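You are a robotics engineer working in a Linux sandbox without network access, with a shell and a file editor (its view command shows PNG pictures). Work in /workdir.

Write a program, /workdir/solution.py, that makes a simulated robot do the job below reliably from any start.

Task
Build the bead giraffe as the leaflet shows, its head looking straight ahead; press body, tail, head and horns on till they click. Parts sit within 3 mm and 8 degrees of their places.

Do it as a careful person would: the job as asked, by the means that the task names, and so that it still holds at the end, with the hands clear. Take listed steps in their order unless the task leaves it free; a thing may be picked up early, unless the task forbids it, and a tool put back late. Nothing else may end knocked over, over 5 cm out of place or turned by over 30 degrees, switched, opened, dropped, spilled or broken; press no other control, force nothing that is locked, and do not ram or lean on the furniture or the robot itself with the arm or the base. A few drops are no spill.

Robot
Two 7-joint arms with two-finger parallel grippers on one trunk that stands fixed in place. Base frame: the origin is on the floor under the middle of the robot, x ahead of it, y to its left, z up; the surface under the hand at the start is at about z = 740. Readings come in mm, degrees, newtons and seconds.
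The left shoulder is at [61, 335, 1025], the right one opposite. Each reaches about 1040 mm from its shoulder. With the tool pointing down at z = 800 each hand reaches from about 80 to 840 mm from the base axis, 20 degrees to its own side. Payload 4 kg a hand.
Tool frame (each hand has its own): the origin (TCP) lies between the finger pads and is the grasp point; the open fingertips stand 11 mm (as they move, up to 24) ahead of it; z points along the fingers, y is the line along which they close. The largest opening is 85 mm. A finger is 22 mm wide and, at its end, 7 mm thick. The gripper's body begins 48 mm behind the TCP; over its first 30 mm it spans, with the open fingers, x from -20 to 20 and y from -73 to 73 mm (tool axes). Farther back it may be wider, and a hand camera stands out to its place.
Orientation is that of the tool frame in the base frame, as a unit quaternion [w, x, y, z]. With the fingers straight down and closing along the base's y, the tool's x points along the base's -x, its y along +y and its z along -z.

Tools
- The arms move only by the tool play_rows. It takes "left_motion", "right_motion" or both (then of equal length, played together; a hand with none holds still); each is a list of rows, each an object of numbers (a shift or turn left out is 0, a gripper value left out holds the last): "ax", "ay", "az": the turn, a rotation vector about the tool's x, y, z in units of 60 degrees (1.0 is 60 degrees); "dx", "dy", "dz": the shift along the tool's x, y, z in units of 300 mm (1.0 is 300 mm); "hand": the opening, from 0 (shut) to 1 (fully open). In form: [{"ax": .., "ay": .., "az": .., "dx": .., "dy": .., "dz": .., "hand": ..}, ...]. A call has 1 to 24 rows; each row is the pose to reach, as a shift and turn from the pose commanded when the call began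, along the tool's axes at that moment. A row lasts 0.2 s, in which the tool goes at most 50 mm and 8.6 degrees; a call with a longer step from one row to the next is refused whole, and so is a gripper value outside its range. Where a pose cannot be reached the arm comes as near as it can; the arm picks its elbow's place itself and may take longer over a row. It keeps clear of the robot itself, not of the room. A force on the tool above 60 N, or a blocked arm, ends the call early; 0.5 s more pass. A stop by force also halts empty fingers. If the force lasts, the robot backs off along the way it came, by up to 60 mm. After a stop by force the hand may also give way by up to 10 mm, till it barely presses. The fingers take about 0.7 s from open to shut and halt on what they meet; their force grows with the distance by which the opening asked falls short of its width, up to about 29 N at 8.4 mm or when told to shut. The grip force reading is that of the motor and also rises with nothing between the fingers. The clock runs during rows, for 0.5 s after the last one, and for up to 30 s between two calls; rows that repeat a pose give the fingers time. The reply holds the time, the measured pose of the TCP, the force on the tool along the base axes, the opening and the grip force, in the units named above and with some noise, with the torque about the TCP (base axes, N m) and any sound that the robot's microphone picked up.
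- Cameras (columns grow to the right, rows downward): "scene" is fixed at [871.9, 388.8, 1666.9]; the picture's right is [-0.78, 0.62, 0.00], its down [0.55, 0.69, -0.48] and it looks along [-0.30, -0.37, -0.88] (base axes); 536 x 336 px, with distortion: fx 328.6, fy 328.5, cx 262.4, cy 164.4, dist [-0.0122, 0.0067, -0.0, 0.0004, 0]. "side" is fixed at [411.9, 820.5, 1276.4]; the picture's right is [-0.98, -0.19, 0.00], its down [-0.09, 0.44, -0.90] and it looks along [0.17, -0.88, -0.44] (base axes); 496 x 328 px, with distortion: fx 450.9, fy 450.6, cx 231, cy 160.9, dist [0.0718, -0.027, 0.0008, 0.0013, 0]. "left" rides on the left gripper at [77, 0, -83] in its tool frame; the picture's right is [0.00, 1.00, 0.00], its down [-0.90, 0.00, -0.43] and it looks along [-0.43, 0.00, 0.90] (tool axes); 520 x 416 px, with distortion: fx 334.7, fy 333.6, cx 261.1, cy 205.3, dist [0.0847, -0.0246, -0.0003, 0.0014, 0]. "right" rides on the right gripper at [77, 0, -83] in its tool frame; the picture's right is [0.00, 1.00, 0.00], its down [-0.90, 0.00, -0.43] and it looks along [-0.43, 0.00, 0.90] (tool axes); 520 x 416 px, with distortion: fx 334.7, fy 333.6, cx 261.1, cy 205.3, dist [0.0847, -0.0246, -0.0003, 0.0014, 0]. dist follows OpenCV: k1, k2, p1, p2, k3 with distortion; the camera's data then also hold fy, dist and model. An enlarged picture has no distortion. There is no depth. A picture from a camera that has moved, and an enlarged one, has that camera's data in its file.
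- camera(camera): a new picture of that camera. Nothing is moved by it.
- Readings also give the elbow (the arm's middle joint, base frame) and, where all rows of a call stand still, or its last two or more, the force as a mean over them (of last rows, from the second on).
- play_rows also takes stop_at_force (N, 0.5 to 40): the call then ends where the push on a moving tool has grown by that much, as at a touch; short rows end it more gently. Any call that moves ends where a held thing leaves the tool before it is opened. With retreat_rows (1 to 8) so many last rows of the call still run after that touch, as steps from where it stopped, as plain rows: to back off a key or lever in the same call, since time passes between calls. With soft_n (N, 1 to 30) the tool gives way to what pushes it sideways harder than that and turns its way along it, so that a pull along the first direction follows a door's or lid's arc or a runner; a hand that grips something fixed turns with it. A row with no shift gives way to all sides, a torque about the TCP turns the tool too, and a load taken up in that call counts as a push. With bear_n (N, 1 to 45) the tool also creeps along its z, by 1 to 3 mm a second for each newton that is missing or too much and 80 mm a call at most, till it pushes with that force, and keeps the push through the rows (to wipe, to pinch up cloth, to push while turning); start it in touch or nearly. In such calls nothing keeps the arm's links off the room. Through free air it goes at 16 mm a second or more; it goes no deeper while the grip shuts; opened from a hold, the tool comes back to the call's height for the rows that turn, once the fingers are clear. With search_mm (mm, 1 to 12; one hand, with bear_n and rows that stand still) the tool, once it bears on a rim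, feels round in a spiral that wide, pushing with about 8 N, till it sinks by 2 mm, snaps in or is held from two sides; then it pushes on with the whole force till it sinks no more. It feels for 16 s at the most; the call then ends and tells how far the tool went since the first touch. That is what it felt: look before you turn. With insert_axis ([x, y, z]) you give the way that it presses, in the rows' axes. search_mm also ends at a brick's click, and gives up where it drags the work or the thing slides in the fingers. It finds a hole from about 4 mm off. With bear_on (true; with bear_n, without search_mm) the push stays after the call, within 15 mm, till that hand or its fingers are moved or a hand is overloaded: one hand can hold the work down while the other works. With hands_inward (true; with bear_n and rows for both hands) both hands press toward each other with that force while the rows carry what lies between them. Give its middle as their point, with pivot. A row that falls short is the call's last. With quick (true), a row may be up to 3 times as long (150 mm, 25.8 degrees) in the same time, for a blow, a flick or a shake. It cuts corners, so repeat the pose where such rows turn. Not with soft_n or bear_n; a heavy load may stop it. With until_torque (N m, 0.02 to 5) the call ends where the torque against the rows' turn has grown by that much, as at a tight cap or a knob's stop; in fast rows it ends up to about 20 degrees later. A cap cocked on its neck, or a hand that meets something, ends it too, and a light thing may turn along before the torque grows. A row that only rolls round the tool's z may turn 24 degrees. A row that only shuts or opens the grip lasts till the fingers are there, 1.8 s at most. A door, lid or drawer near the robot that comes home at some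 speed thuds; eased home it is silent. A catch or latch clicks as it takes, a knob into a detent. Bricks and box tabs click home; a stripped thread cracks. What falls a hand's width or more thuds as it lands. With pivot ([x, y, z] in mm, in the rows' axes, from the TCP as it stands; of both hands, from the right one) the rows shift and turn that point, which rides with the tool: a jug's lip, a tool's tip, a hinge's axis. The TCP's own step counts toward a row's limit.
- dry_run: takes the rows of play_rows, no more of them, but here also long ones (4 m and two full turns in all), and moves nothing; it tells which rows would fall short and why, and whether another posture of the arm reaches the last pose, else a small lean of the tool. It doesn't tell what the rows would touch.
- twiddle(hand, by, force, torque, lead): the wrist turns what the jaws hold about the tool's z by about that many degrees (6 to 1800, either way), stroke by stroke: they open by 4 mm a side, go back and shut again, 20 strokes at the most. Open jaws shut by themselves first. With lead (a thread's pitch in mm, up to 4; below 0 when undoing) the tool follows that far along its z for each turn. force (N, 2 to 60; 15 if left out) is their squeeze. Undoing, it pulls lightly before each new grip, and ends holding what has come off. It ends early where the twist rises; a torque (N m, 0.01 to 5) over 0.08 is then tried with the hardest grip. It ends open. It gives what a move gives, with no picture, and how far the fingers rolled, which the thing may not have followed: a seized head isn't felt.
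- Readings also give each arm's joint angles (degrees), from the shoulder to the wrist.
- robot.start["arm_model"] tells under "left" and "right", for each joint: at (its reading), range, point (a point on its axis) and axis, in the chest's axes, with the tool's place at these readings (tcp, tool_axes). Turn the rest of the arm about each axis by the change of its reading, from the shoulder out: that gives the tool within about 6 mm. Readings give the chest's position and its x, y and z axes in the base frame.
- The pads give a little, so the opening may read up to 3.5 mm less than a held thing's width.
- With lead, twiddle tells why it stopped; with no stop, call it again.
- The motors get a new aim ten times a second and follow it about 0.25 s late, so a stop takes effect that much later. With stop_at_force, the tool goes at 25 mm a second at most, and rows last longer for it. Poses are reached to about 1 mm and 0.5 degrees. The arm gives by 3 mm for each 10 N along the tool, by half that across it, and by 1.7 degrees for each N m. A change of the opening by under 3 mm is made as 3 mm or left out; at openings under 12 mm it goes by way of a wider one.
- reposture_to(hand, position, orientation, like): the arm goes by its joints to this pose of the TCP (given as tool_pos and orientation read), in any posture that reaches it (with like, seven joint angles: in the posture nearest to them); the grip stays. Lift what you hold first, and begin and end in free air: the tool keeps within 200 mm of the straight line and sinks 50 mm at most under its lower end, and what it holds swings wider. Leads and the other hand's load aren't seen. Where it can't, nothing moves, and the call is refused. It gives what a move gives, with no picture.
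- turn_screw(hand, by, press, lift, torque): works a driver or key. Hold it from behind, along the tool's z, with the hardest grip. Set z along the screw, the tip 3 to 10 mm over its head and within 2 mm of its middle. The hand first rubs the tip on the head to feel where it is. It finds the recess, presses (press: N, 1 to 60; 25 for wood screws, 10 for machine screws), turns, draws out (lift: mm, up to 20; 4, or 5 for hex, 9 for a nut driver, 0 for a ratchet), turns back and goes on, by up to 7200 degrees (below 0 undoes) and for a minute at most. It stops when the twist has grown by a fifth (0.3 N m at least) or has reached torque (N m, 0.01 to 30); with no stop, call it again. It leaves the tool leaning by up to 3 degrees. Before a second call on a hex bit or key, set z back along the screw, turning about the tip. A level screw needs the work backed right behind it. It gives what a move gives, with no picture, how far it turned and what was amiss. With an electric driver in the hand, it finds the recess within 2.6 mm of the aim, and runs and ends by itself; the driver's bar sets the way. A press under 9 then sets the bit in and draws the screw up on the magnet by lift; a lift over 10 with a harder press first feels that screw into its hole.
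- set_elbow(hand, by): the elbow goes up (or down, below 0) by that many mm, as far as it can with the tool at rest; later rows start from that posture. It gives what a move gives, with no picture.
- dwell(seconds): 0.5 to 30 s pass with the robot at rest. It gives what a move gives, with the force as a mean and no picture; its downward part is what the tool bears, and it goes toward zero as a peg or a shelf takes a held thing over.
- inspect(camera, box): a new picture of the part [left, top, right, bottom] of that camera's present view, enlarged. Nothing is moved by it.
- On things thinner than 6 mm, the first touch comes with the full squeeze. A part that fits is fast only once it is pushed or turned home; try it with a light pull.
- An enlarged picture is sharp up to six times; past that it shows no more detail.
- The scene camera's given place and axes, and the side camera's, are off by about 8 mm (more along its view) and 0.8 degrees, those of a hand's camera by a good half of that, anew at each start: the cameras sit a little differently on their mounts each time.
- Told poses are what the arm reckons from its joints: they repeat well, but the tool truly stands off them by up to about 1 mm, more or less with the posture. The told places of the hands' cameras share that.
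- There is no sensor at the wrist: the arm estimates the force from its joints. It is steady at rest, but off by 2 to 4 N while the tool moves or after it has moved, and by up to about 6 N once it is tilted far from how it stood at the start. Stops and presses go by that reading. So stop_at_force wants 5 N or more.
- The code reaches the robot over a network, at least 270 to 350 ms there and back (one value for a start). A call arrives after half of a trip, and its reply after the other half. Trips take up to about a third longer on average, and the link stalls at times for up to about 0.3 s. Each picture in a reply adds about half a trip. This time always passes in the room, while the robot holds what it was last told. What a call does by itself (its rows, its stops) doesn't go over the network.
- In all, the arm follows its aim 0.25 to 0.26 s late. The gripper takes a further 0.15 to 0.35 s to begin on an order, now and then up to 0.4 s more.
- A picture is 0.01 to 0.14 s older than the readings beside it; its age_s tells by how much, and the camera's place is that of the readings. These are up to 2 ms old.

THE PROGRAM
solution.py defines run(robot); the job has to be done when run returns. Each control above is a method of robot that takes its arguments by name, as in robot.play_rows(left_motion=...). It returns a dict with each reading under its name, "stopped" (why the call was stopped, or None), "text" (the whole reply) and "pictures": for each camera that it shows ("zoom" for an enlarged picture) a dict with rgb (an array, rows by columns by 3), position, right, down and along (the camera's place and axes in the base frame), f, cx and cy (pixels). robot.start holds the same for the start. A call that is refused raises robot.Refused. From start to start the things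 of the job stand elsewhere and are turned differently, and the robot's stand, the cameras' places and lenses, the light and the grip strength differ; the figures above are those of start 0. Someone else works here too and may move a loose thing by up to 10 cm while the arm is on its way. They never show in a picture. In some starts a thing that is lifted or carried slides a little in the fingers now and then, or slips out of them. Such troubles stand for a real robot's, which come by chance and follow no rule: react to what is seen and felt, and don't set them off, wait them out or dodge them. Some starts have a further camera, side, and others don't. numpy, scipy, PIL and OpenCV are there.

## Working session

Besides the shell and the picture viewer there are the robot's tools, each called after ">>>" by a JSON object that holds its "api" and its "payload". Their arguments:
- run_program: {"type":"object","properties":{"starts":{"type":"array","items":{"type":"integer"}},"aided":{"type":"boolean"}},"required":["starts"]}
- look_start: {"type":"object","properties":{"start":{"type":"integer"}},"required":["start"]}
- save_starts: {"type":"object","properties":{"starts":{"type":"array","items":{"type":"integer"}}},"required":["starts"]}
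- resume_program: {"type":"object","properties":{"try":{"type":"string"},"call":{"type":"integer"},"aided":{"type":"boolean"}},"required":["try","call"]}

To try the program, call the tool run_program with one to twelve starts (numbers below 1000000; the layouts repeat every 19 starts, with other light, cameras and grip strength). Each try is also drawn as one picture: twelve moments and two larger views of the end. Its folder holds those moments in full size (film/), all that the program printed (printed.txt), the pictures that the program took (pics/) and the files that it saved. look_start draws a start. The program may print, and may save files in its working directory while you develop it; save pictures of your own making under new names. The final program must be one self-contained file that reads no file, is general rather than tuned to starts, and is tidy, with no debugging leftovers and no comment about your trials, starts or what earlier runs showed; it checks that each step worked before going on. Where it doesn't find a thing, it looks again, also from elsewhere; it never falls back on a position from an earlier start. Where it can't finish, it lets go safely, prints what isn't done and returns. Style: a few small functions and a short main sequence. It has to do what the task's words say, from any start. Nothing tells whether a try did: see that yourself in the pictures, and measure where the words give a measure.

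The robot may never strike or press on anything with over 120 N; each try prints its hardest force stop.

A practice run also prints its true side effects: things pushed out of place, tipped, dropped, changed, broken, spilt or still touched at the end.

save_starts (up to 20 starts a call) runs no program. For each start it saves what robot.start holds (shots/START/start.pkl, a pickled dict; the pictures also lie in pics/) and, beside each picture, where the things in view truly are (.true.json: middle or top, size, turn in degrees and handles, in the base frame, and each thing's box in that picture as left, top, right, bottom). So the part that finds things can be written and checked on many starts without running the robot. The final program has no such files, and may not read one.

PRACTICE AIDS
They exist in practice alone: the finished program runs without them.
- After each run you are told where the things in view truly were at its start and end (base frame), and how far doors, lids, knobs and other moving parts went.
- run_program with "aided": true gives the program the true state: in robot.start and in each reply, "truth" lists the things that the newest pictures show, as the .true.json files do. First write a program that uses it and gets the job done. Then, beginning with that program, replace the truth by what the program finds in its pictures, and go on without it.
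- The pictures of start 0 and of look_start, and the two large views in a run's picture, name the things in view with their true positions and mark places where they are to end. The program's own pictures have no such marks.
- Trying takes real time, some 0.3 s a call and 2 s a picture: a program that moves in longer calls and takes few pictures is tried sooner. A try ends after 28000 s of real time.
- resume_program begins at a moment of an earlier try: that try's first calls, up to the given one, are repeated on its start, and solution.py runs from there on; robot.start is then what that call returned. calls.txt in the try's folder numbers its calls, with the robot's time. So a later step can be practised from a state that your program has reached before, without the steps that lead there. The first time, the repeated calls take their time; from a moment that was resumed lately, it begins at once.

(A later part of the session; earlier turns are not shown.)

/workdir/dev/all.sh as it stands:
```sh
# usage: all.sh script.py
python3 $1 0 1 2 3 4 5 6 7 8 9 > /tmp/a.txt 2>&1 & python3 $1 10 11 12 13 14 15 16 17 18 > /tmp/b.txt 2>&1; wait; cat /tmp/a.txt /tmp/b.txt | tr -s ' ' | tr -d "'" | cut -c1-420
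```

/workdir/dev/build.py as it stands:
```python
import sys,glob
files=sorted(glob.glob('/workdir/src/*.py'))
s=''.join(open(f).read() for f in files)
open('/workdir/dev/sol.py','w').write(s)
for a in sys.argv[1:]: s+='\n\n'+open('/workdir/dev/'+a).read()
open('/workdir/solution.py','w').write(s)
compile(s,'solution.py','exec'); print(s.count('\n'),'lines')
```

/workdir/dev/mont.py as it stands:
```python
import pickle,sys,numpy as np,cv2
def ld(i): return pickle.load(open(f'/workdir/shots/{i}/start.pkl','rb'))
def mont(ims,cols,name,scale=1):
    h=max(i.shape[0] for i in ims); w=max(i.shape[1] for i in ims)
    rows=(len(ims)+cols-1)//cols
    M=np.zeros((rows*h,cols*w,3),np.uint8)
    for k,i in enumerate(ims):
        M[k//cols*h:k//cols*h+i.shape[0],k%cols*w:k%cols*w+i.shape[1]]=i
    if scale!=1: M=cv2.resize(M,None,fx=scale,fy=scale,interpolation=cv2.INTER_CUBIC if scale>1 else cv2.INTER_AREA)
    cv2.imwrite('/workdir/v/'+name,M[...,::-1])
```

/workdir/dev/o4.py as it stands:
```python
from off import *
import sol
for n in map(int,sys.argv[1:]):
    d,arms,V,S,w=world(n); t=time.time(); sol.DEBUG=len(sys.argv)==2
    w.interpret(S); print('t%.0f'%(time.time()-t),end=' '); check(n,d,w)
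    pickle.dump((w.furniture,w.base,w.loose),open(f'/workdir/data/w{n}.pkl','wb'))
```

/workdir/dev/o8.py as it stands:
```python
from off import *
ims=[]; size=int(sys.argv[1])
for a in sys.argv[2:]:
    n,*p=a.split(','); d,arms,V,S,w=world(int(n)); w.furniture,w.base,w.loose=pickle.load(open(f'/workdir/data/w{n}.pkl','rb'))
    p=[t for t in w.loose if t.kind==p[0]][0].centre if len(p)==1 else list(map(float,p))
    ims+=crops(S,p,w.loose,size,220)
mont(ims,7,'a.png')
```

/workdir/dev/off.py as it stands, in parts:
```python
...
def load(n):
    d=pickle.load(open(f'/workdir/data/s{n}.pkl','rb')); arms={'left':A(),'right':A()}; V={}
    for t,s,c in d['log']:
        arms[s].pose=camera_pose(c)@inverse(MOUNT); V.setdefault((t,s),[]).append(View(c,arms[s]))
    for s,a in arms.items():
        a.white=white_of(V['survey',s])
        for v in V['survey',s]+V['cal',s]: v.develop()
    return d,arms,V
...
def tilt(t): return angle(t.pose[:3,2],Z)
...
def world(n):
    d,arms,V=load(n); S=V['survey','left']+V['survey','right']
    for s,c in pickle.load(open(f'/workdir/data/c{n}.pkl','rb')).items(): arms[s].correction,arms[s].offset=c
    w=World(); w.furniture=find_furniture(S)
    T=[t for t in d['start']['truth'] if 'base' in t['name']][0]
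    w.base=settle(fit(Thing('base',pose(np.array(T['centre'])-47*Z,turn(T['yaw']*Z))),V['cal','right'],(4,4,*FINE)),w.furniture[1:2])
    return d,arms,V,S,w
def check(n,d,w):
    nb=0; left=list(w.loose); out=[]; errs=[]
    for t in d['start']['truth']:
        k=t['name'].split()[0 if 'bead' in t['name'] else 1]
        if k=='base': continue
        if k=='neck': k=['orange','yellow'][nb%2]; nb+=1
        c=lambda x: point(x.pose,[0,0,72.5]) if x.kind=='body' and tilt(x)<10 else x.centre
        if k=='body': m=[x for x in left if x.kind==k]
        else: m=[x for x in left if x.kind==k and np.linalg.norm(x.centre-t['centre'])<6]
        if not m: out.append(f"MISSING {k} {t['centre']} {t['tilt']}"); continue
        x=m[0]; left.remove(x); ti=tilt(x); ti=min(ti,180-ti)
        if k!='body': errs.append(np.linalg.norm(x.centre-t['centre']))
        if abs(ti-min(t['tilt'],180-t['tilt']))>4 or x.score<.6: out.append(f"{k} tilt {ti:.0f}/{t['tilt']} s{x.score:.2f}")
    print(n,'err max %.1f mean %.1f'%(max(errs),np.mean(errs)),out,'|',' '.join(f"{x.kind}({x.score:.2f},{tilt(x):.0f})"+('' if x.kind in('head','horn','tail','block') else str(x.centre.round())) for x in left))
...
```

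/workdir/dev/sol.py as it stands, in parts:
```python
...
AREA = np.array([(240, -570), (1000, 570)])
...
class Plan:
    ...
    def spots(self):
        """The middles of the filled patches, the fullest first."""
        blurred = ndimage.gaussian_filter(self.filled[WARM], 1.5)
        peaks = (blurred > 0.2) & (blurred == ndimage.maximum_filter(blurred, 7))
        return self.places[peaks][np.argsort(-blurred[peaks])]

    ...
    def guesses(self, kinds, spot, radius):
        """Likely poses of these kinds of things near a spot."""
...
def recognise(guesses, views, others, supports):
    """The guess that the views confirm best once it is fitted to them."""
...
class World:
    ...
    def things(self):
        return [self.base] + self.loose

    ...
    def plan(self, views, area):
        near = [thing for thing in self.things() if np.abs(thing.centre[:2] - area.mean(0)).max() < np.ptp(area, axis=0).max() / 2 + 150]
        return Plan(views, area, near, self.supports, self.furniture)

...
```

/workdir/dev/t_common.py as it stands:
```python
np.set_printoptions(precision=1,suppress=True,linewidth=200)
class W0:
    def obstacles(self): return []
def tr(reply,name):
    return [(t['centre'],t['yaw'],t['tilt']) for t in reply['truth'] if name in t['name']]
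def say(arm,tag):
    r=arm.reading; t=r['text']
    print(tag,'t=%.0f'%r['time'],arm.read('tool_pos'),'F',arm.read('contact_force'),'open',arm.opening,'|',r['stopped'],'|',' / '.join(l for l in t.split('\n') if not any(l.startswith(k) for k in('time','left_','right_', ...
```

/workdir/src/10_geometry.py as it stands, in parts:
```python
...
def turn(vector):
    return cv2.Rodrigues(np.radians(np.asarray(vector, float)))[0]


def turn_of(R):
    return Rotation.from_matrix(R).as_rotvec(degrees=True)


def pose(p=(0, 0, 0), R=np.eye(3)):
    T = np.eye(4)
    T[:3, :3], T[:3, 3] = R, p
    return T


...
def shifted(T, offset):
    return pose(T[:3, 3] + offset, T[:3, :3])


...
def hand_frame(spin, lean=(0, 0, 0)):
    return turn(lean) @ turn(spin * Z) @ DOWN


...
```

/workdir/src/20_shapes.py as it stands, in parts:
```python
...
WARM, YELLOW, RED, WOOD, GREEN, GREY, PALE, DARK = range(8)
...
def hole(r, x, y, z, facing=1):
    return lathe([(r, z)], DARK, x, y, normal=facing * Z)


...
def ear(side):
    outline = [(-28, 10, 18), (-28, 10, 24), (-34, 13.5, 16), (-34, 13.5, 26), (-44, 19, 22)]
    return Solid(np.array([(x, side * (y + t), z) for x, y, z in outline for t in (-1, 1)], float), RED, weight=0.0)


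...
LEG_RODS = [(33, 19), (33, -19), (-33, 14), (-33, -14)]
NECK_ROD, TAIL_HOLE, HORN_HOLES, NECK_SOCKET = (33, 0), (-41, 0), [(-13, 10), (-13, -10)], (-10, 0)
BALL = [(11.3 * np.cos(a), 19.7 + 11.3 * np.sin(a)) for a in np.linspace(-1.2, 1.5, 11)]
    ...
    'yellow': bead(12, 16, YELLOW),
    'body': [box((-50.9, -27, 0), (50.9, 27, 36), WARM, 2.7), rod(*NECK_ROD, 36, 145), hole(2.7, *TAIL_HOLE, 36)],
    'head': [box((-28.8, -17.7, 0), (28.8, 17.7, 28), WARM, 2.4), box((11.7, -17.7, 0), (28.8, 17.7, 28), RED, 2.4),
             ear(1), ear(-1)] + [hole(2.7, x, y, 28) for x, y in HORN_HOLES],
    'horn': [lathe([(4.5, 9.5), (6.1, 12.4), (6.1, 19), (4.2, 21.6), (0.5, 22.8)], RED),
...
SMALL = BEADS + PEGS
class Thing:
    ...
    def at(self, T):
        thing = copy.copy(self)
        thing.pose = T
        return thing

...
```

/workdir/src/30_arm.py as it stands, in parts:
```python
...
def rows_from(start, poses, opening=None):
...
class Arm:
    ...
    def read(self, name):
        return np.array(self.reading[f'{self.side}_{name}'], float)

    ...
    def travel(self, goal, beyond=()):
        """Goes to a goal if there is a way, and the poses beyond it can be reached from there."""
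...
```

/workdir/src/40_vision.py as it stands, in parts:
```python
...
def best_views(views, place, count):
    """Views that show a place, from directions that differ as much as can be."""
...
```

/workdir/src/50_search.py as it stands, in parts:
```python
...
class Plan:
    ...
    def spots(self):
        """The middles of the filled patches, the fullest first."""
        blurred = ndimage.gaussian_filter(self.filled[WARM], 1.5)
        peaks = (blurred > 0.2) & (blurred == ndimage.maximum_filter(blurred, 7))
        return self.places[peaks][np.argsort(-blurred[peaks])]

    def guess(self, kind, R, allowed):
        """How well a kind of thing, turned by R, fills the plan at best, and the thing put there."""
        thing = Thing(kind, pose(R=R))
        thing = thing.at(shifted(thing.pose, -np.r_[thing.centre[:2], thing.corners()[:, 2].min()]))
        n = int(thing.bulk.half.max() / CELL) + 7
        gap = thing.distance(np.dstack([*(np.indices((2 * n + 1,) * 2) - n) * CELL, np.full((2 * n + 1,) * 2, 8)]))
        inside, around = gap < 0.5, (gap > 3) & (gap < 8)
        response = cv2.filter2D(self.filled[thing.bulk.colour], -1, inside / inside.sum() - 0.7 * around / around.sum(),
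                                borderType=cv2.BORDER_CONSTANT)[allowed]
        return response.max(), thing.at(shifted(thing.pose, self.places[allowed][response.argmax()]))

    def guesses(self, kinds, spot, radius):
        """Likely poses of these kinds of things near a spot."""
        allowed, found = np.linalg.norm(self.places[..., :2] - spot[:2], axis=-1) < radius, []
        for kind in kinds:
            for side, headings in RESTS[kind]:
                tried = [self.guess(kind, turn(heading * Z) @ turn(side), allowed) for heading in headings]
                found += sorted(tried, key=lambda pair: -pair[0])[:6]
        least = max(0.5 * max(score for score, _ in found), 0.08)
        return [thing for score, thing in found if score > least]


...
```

```bash
cd /workdir; sed -i 's/(-41, 0)/(-39, 0)/' src/20_shapes.py; python3 dev/build.py; cd dev; cat > o9.py <<'E'
from off import *
for a in sys.argv[1:]:
    n,*p=a.split(','); d,arms,V,S,w=world(int(n)); w.furniture,w.base,w.loose=pickle.load(open(f'/workdir/data/w{n}.pkl','rb'))
    print(n,'left spots',w.plan(S,AREA).spots().round().tolist())
    if not p: continue
    spot=np.array(list(map(float,p))); seen=best_views(S,spot,9); w.loose=[t for t in w.loose if np.linalg.norm(t.centre-spot)>10]
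    pl=w.plan(seen,spot[:2]+[[-48],[48]])
    G=pl.guesses(SMALL,spot,14); R=[(recognise([g],S,w.things(),w.supports),g) for g in G]
    for r,g in sorted(R,key=lambda e:-e[0].score)[:6]: print(g.kind,g.centre,round(tilt(g)),'->',r.centre,round(tilt(r)),r.pose[:3,2],round(r.score,2))
E
python3 o9.py 2,598,-378,751 13,534,-216,750 1 9 18 8 14 6; python3 o8.py 80 2,hoof 13,534,-216,750 7,head 10,head 5,head 7,horn
```

```text
850 lines
2 left spots [[756.0, -9.0, 746.0], [732.0, -24.0, 746.0], [609.0, -363.0, 740.0], [849.0, 111.0, 740.0], [594.0, -276.0, 746.0], [588.0, 30.0, 746.0], [591.0, 30.0, 746.0], [594.0, 30.0, 746.0], [606.0, 30.0, 746.0], [603.0, 30.0, 746.0], [600.0, 30.0, 746.0], [597.0, 30.0, 746.0], [609.0, 30.0, 746.0], [648.0, -276.0, 746.0], [852.0, 354.0, 740.0]]
hoof [ 598. -378.  748.] 0 -> [ 598.41 -377.52  748.58] 16 [-0.21  0.18  0.96] 0.46
hoof [ 598.   -378.    750.35] 90 -> [ 598.15 -377.71  749.69] 106 [ 0.24  0.93 -0.27] 0.44
hoof [ 598.   -378.    750.35] 90 -> [ 597.47 -377.23  749.46] 93 [-0.81  0.58 -0.06] 0.43
hoof [ 598.   -378.    750.35] 90 -> [ 597.59 -377.08  749.  ] 91 [-0.72  0.69 -0.02] 0.43
hoof [ 598.   -378.    750.35] 90 -> [ 597.8  -377.46  749.05] 103 [ 0.5   0.83 -0.23] 0.43
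hoof [ 598.   -378.    750.35] 90 -> [ 598.37 -377.12  748.23] 95 [ 0.73  0.68 -0.09] 0.42
13 left spots [[546.0, -201.0, 740.0], [672.0, 180.0, 746.0], [687.0, 180.0, 746.0], [708.0, -57.0, 746.0]]
hoof [ 534.   -216.    750.35] 90 -> [ 534.08 -215.61  749.62] 87 [0.58 0.81 0.06] 0.5
hoof [ 534.   -216.    750.35] 90 -> [ 534.07 -215.6   749.52] 89 [0.51 0.86 0.02] 0.49
hoof [ 534.   -216.    750.35] 90 -> [ 533.89 -215.75  750.29] 94 [ 0.74  0.67 -0.07] 0.46
hoof [ 534. -216.  748.] 0 -> [ 534.01 -215.74  749.36] 7 [0.03 0.12 0.99] 0.44
hoof [ 534.   -216.    750.35] 90 -> [ 533.91 -215.86  750.04] 100 [-0.69  0.7  -0.18] 0.44
hoof [ 534.   -216.    750.35] 90 -> [ 533.99 -215.08  749.07] 95 [ 0.99  0.06 -0.09] 0.44
1 left spots [[732.0, -336.0, 746.0]]
9 left spots [[528.0, -237.0, 740.0], [651.0, 171.0, 746.0], [738.0, -63.0, 746.0], [612.0, 99.0, 746.0], [534.0, 180.0, 746.0], [576.0, -126.0, 746.0], [570.0, -126.0, 746.0], [579.0, -126.0, 746.0], [585.0, -126.0, 746.0], [582.0, -126.0, 746.0], [588.0, -126.0, 746.0], [591.0, -126.0, 746.0], [597.0, -126.0, 746.0], [594.0, -126.0, 746.0], [603.0, -126.0, 746.0], [573.0, -126.0, 746.0], [600.0, -126.0, 746.0]]
18 left spots [[810.0, -126.0, 740.0], [756.0, -318.0, 746.0], [804.0, 168.0, 746.0], [687.0, -117.0, 746.0], [672.0, 168.0, 746.0]]
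8 left spots [[498.0, -468.0, 740.0], [732.0, -60.0, 746.0], [768.0, -45.0, 746.0], [753.0, -51.0, 746.0], [846.0, 54.0, 740.0], [621.0, -21.0, 746.0]]
14 left spots [[516.0, -462.0, 740.0], [795.0, 27.0, 740.0], [705.0, -156.0, 746.0]]
6 left spots [[846.0, -243.0, 746.0], [834.0, -267.0, 746.0], [861.0, 123.0, 740.0], [762.0, -36.0, 746.0], [783.0, -57.0, 746.0], [636.0, 30.0, 746.0], [711.0, -276.0, 746.0]]
```

View /workdir/v/a.png

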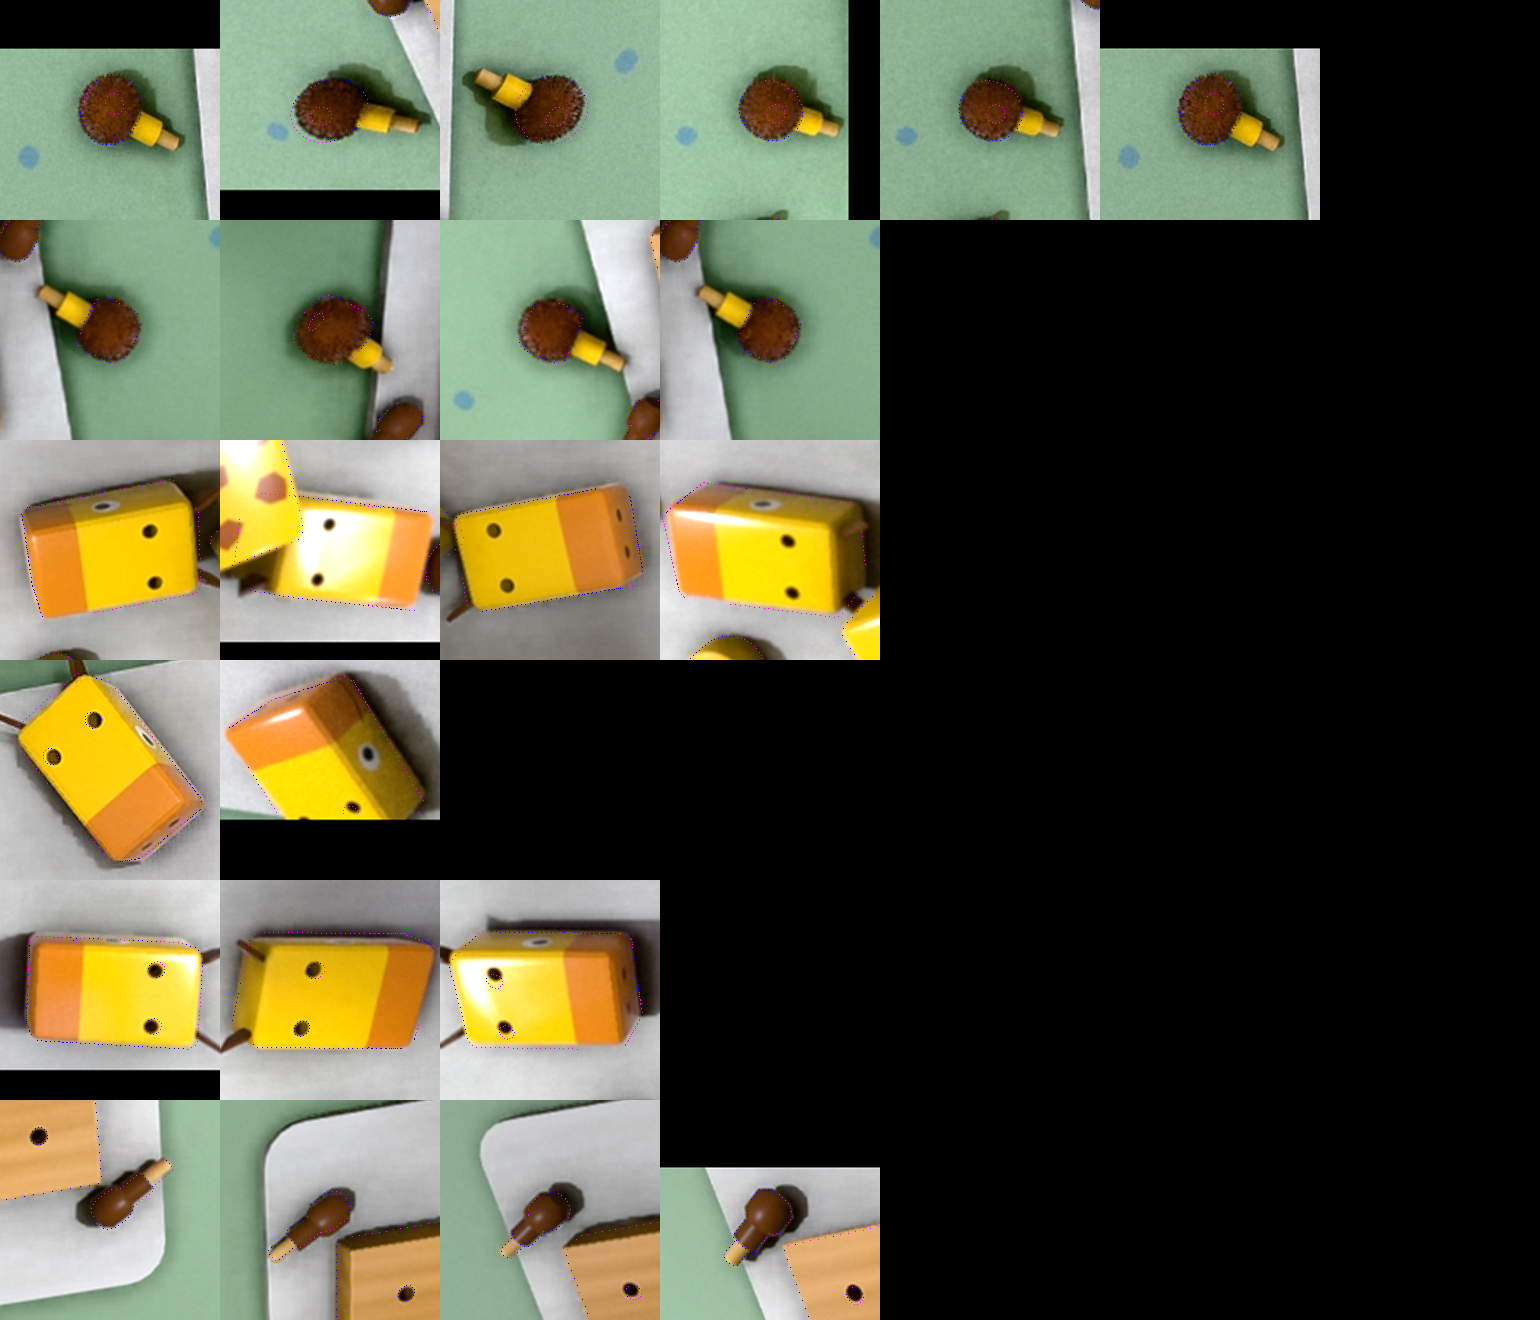

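```bash
cd /workdir; python3 - <<'E'
s=open('src/50_search.py').read()
a=s.index('        response = cv2.filter2D'); b=s.index('    def guesses(')
s=s[:a]+'''        inside, around = inside / inside.sum(), around / around.sum()
        response = (cv2.filter2D(self.filled[WARM], -1, 0.5 * inside - 0.7 * around, borderType=cv2.BORDER_CONSTANT)
                    + cv2.filter2D(self.filled[thing.bulk.colour], -1, 0.5 * inside, borderType=cv2.BORDER_CONSTANT))[allowed]
        return response.max(), thing.at(shifted(thing.pose, self.places[allowed][response.argmax()]))

'''+s[b:]
s=s.replace("least = max(0.5 * max(","least = max(0.6 * max(")
s=s.replace("ndimage.gaussian_filter(self.filled[WARM], 1.5)","ndimage.gaussian_filter(self.filled[WARM], 1.5) + 1e-6 * self.places.sum(-1)")
open('src/50_search.py','w').write(s)
s=open('src/20_shapes.py').read()
s=s.replace("hole(2.7, *TAIL_HOLE, 36)],","hole(2.7, *TAIL_HOLE, 36)]\n            + [hole(3.3, x, y, 0, -1) for x, y in LEG_RODS],")
s=s.replace("ear(1), ear(-1)] +","ear(1), ear(-1), hole(3.2, *NECK_SOCKET, 0, -1)] +")
open('src/20_shapes.py','w').write(s)
E
python3 dev/build.py; cd dev; sed -i 's/x.score<.6/x.score<.5/; s/t\[.tilt.\]))>4/t["tilt"]))>12/' off.py; time bash all.sh o4.py
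```

```text
852 lines
t20 0 err max 1.3 mean 0.6 [] | block(0.81,0) head(0.73,0) tail(0.77,80) horn(0.72,89) horn(0.71,89)
t21 1 err max 2.3 mean 1.4 [] | block(0.69,2) head(0.69,0) horn(0.74,89) horn(0.65,89)
t22 2 err max 1.6 mean 1.1 [MISSING leg [837.0, 100.0, 761.0] 48] | block(0.77,0) head(0.69,0) tail(0.73,78) yellow(0.41,78)[829. 99. 753.] horn(0.60,89) horn(0.67,90)
t23 3 err max 1.2 mean 0.5 [] | block(0.86,0) head(0.69,0) tail(0.81,96) horn(0.76,88) horn(0.72,77)
t23 4 err max 1.5 mean 1.0 [] | block(0.75,2) head(0.72,0) tail(0.66,79) horn(0.75,90) horn(0.66,89)
t22 5 err max 2.0 mean 0.8 [] | block(0.64,0) head(0.54,5) tail(0.65,99) horn(0.53,87) horn(0.57,90)
t23 6 err max 2.1 mean 1.0 [MISSING leg [859.0, 126.0, 768.0] 0] | block(0.75,0) tail(0.70,78) horn(0.65,92) horn(0.58,88)
t28 7 err max 1.5 mean 0.6 [] | block(0.72,0) head(0.63,6) tail(0.61,78) horn(0.51,92) horn(0.54,92)
t21 8 err max 1.5 mean 0.8 [] | block(0.76,2) head(0.72,0) tail(0.77,78) horn(0.53,95)
t23 9 err max 1.1 mean 0.5 [] | block(0.76,0) head(0.64,0) horn(0.68,89) horn(0.61,88)
t19 10 err max 5.9 mean 1.2 [MISSING leg [858.0, 216.0, 768.0] 0, orange tilt 71/26 s0.53] | block(0.80,2) head(0.46,4) tail(0.71,78) horn(0.61,88) horn(0.70,91)
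t21 11 err max 2.2 mean 1.1 [] | block(0.83,0) head(0.63,0) tail(0.69,78) horn(0.75,85) horn(0.71,90)
t22 12 err max 1.6 mean 1.2 [] | block(0.75,0) head(0.65,0) tail(0.65,81) horn(0.67,92) horn(0.71,89)
t24 13 err max 0.8 mean 0.5 [] | block(0.75,3) head(0.70,0) tail(0.70,87) horn(0.71,91) horn(0.63,90)
t23 14 err max 1.7 mean 0.6 [] | block(0.76,0) head(0.62,0) tail(0.63,79) horn(0.63,90)
t24 15 err max 1.7 mean 1.0 [] | block(0.80,0) head(0.64,0) tail(0.74,80) horn(0.71,89) horn(0.68,89)
t23 16 err max 1.4 mean 0.7 [] | block(0.84,0) head(0.65,0) tail(0.74,78) horn(0.69,89) horn(0.71,89)
t22 17 err max 1.5 mean 0.6 [MISSING leg [832.0, 102.0, 759.0] 56] | block(0.80,0) head(0.77,0) tail(0.76,79) horn(0.68,89) horn(0.72,90)
t21 18 err max 1.6 mean 1.0 [MISSING leg [801.0, 172.0, 768.0] 0, MISSING orange [809.0, -127.0, 754.0] 0, body tilt 90/90 s0.49] | block(0.72,0) head(0.73,0) horn(0.67,90) horn(0.64,93)
real	4m1.590s
user	7m29.303s
sys	0m2.692s
```

```bash
cd /workdir/dev; python3 o9.py 1,732,-336,746 9,528,-237,740 18,756,-318,746 8,498,-468,740 | cut -c1-150; python3 o8.py 90 1,732,-336,750 9,528,-237,750 18,756,-318,750 8,498,-468,746 14,516,-462,746 6,840,-255,760
```

```text
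1 left spots [[732.0, -336.0, 746.0]]
tail [ 732.   -333.    757.33] 78 -> [ 731.55 -334.1   754.81] 79 [-0.57  0.8   0.19] 0.6
tail [ 732.   -336.    757.33] 78 -> [ 731.55 -334.11  754.81] 79 [-0.57  0.8   0.19] 0.6
hoof [ 732. -333.  754.] 0 -> [ 731.95 -334.19  753.94] 13 [-0.19  0.11  0.97] 0.48
hoof [ 732.   -336.    756.35] 90 -> [ 732.27 -334.17  753.24] 91 [ 0.59  0.8  -0.02] 0.43
hoof [ 732.   -333.    756.35] 90 -> [ 731.86 -333.84  753.69] 89 [0.99 0.16 0.03] 0.42
hoof [ 732.   -333.    756.35] 90 -> [ 732.65 -334.09  752.92] 87 [0.93 0.36 0.06] 0.4
9 left spots [[528.0, -237.0, 740.0], [651.0, 171.0, 746.0], [738.0, -63.0, 746.0], [612.0, 99.0, 746.0], [534.0, 180.0, 746.0], [606.0, -126.0, 746.0
tail [ 528.   -237.    751.33] 78 -> [ 527.06 -235.22  748.97] 77 [-0.52  0.83  0.22] 0.66
tail [ 528.   -237.    751.33] 78 -> [ 527.06 -235.22  748.95] 77 [-0.52  0.83  0.22] 0.66
tail [ 528.   -237.    751.33] 78 -> [ 527.07 -235.21  748.94] 77 [-0.52  0.83  0.22] 0.66
hoof [ 528.   -234.    750.35] 90 -> [ 527.28 -235.11  748.79] 95 [-0.71  0.7  -0.08] 0.52
hoof [ 528. -234.  748.] 0 -> [ 527.24 -235.14  747.88] 8 [-0.   -0.15  0.99] 0.49
hoof [ 528.   -234.    750.35] 90 -> [ 527.12 -234.96  748.74] 93 [ 0.98  0.18 -0.05] 0.48
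18 left spots [[810.0, -126.0, 740.0], [756.0, -318.0, 746.0], [804.0, 168.0, 746.0], [687.0, -117.0, 746.0], [672.0, 168.0, 746.0]]
tail [ 756.   -318.    757.33] 78 -> [ 755.85 -317.31  755.24] 77 [-0.58  0.78  0.22] 0.59
tail [ 756.   -318.    757.33] 78 -> [ 755.83 -317.35  755.15] 77 [-0.58  0.78  0.22] 0.59
tail [ 756.   -315.    757.33] 78 -> [ 755.88 -317.37  755.06] 78 [-0.58  0.78  0.21] 0.58
hoof [ 756. -318.  754.] 0 -> [ 755.85 -317.06  754.26] 10 [-0.17  0.04  0.98] 0.45
hoof [ 756.   -318.    756.35] 90 -> [ 755.81 -317.03  754.09] 91 [ 0.41  0.91 -0.01] 0.44
hoof [ 756.   -318.    756.35] 90 -> [ 755.85 -316.77  754.61] 93 [ 0.04  1.   -0.06] 0.42
8 left spots [[498.0, -468.0, 740.0], [732.0, -60.0, 746.0], [768.0, -45.0, 746.0], [753.0, -51.0, 746.0], [846.0, 54.0, 740.0], [621.0, -21.0, 746.0]
hoof [ 501. -468.  748.] 0 -> [ 501.22 -466.05  745.18] 41 [0.49 0.43 0.76] 0.0
hoof [ 501.   -471.    750.35] 90 -> [ 501.59 -471.99  747.47] 104 [ 0.2   0.95 -0.24] 0.0
hoof [ 501.   -468.    750.35] 90 -> [ 501.72 -471.51  746.48] 107 [ 0.25  0.92 -0.3 ] 0.0
hoof [ 501.   -468.    750.35] 90 -> [ 500.07 -467.74  752.36] 117 [-0.31  0.84 -0.45] 0.0
hoof [ 501.   -468.    750.35] 90 -> [ 500.96 -468.31  748.61] 100 [-0.34  0.93 -0.17] 0.0
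hoof [ 498.   -474.    750.35] 90 -> [ 500.21 -473.13  753.57] 104 [ 0.96 -0.14 -0.25] 0.0
```

View /workdir/v/a.png

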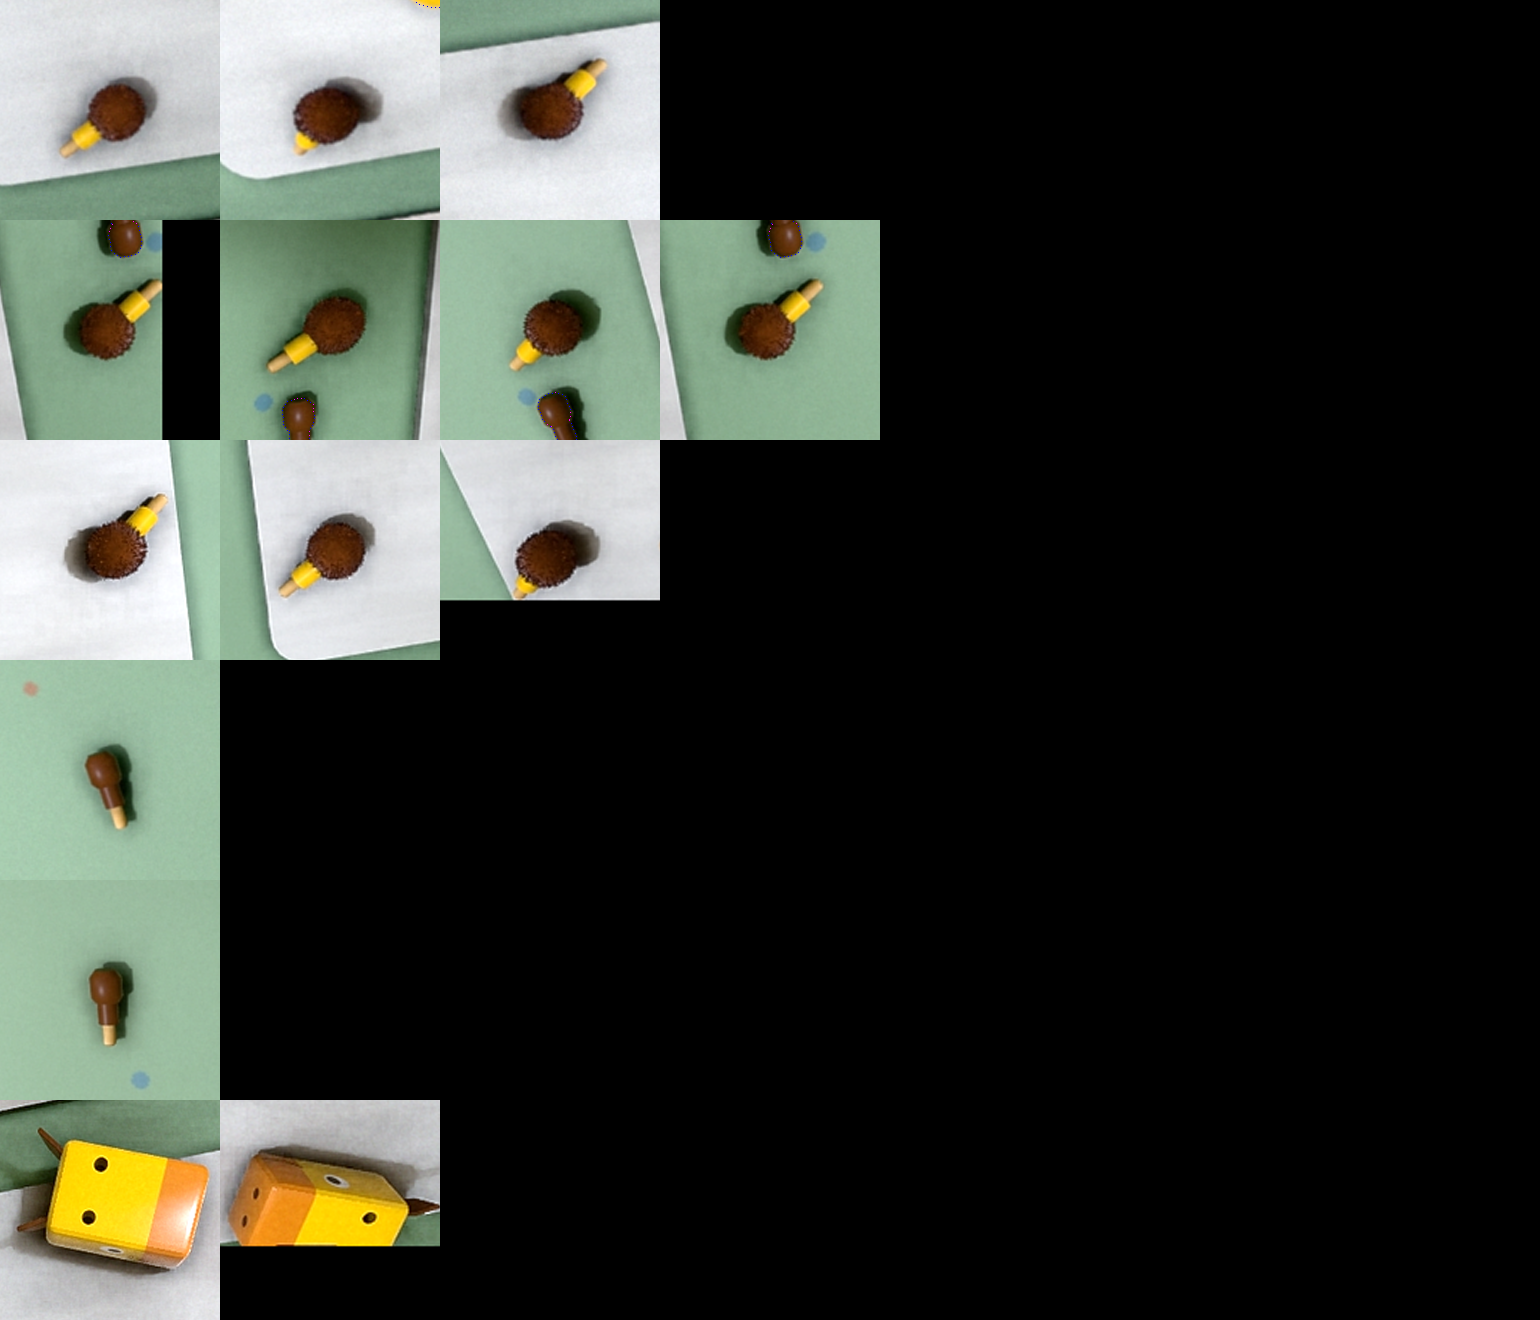

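```bash
cd /workdir; cat > dev/t2.py <<'E'
def run(robot):
    np.set_printoptions(precision=2,suppress=True)
    w=W0(); arm=Arm(robot,w,'right')
    rng=np.random.default_rng(1)
    for name,R in (('down',hand_frame(-30)),('flat',turn(40*Z)@turn(-75*Y)@hand_frame(180))):
        T0=pose((560,-100,980),R)
        print(name,arm.travel(T0))
        cmd=arm.aim
        def go(T,n=2,**o):
            nonlocal cmd
            rows=rows_from(cmd,[T]*n); arm.reading=robot.play_rows(right_motion=rows,**o); cmd=T
            return arm.pose[:3,3]-T[:3,3]
        for k in range(4):
            T=shifted(T0,np.r_[rng.normal(size=2)*3,0]); out=[go(shifted(T,20*Z),3),go(shifted(T,5*Z))]
            off=-out[-1]*(1,1,0)
            for z in (3.5,2): 
                e=go(shifted(T,z*Z+off))+off; out.append(e); off=off-e*(1,1,0)
            out.append(go(shifted(T,0*Z+off),stop_at_force=6)+off); out.append(go(shifted(T,-3*Z+off),stop_at_force=6)+off)
            print(*out, turn_of(arm.pose[:3,:3]@R.T))
        out=[]
        for k in range(8): out.append(go(shifted(T0,k*0.3*X))+k*.3*X)
        print('steps',*out)
        out=[]
        for k in range(5): out.append(go(T0,6))
        print('still',*out)
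        arm.aim=cmd
E
python3 dev/build.py t_common.py t2.py
```

```text
890 lines
```

>>> {"api": "run_program", "payload": {"starts": [0], "aided": true}}

```text
start 0: the program ran to its end; ended at 112 s after 79 calls; force stops 0; side effects: none; picture: runs/014_start0/film.png
truly, at the start (base frame, mm): giraffe base middle [535.0, -45.0, 793.0], turned -90.0 degrees; hoof bead middle [395.0, 123.0, 748.0], turned 171.0 degrees; leg bead middle [627.0, 2.0, 768.0], turned 114.0 degrees; hoof bead middle [495.0, -144.0, 754.0], turned -121.0 degrees; leg bead middle [641.0, 53.0, 768.0], turned -108.0 degrees; hoof bead middle [292.0, 116.0, 748.0], turned 31.0 degrees; leg bead middle [609.0, 158.0, 768.0], turned 62.0 degrees; hoof bead middle [561.0, 106.0, 754.0], turned 99.0 degrees; leg bead middle [646.0, 171.0, 768.0], turned 0.0 degrees; neck bead middle [379.0, -2.0, 748.0], turned 77.0 degrees; neck bead middle [384.0, -176.0, 748.0], turned 68.0 degrees; neck bead middle [450.0, 21.0, 751.0], turned -37.0 degrees; neck bead middle [446.0, -127.0, 748.0], turned 168.0 degrees; neck bead middle [598.0, -168.0, 754.0], turned 118.0 degrees; neck bead middle [691.0, -263.0, 754.0], turned 69.0 degrees; giraffe body middle [713.0, 21.0, 773.0], turned -166.0 degrees
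truly, at the end (base frame, mm): giraffe base middle [535.0, -45.0, 793.0], turned -90.0 degrees; hoof bead middle [395.0, 123.0, 748.0], turned 171.0 degrees; leg bead middle [627.0, 2.0, 768.0], turned 114.0 degrees; hoof bead middle [495.0, -144.0, 754.0], turned -121.0 degrees; leg bead middle [641.0, 53.0, 768.0], turned -108.0 degrees; hoof bead middle [292.0, 116.0, 748.0], turned 31.0 degrees; leg bead middle [609.0, 158.0, 768.0], turned 62.0 degrees; hoof bead middle [561.0, 106.0, 754.0], turned 99.0 degrees; leg bead middle [646.0, 171.0, 768.0], turned 0.0 degrees; neck bead middle [379.0, -2.0, 748.0], turned 77.0 degrees; neck bead middle [384.0, -176.0, 748.0], turned 68.0 degrees; neck bead middle [450.0, 21.0, 751.0], turned -37.0 degrees; neck bead middle [446.0, -127.0, 748.0], turned 168.0 degrees; neck bead middle [598.0, -168.0, 754.0], turned 118.0 degrees; neck bead middle [691.0, -263.0, 754.0], turned 69.0 degrees; giraffe body middle [713.0, 21.0, 773.0], turned -166.0 degrees
down True
[-0.44  0.24  0.2 ] [-0.04 -0.46  0.4 ] [ 0.06 -0.36  0.4 ] [-0.74  0.84  0.6 ] [ 0.46 -0.16  0.4 ] [ 0.36 -0.06 -0.1 ] [0.14 0.08 0.2 ]
[-0.39 -0.19  0.8 ] [0.01 0.01 0.4 ] [-0.19 -0.09 -0.1 ] [-0.29  0.11  0.4 ] [-0.29  0.11  0.3 ] [0.31 0.01 0.  ] [0.14 0.08 0.2 ]
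[-1.02 -0.04  0.4 ] [-0.42 -0.04  0.2 ] [-0.12 -0.04  0.6 ] [ 0.48 -0.44  0.5 ] [-0.32  0.26 -0.1 ] [-0.22  0.36  0.5 ] [0.14 0.08 0.2 ]
[ 0.11 -0.24  0.  ] [-0.29 -0.34 -0.1 ] [-0.39 -0.24  0.3 ] [0.31 0.46 0.9 ] [ 0.31 -0.34  0.  ] [ 0.31 -0.04 -0.1 ] [0.14 0.08 0.2 ]
steps [-0.7 -0.2  0.2] [-0.7 -0.2  0. ] [0.4 0.  0.5] [ 0.4 -0.1  0.6] [ 0.4 -0.1  0.5] [ 1.4 -0.7  0.3] [ 1.3 -0.7  0.4] [1.9 0.1 0.4]
still [ 0.6 -0.2  0.6] [ 0.6 -0.2  0.6] [ 0.6 -0.2  0.6] [ 0.6 -0.2  0.6] [ 0.6 -0.2  0.6]
flat True
[0.01 0.02 0.1 ] [-0.29  0.22  0.1 ] [ 0.11 -0.28 -0.3 ] [ 0.11 -0.18  0.1 ] [ 0.01 -0.18  0.1 ] [ 0.01 -0.28 -0.1 ] [0.19 0.03 0.11]
[-0.19  0.16  0.1 ] [-0.29  0.36 -0.4 ] [ 0.81 -0.44  0.5 ] [-0.29  0.16 -0.3 ] [-0.29  0.26 -0.4 ] [-0.09 -0.04 -0.1 ] [0.19 0.03 0.11]
[-0.09  0.49 -0.3 ] [-0.09  0.49  0.  ] [ 0.51  0.09 -0.6 ] [-0.59 -0.41 -0.1 ] [ 0.21  0.19 -0.2 ] [ 0.11  0.19 -0.2 ] [0.19 0.03 0.11]
[ 0.65  0.6  -0.3 ] [ 0.55  0.4  -0.4 ] [-0.05 -0.5   0.3 ] [-0.85 -0.1  -0.4 ] [ 0.15  0.4  -0.4 ] [-0.05  0.6  -0.4 ] [0.1  0.   0.04]
steps [0.5 0.9 0.1] [1.1 0.1 0.1] [1.  0.1 0.2] [1.  0.1 0.1] [1.  0.1 0.2] [ 1.9 -0.7 -0.2] [ 2.6  0.4 -0.2] [ 2.5  0.4 -0.2]
still [ 0.6 -0.2 -0.2] [ 0.6 -0.2 -0.2] [ 0.6 -0.2 -0.3] [ 0.6 -0.2 -0.2] [ 0.6 -0.2 -0.3]
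```

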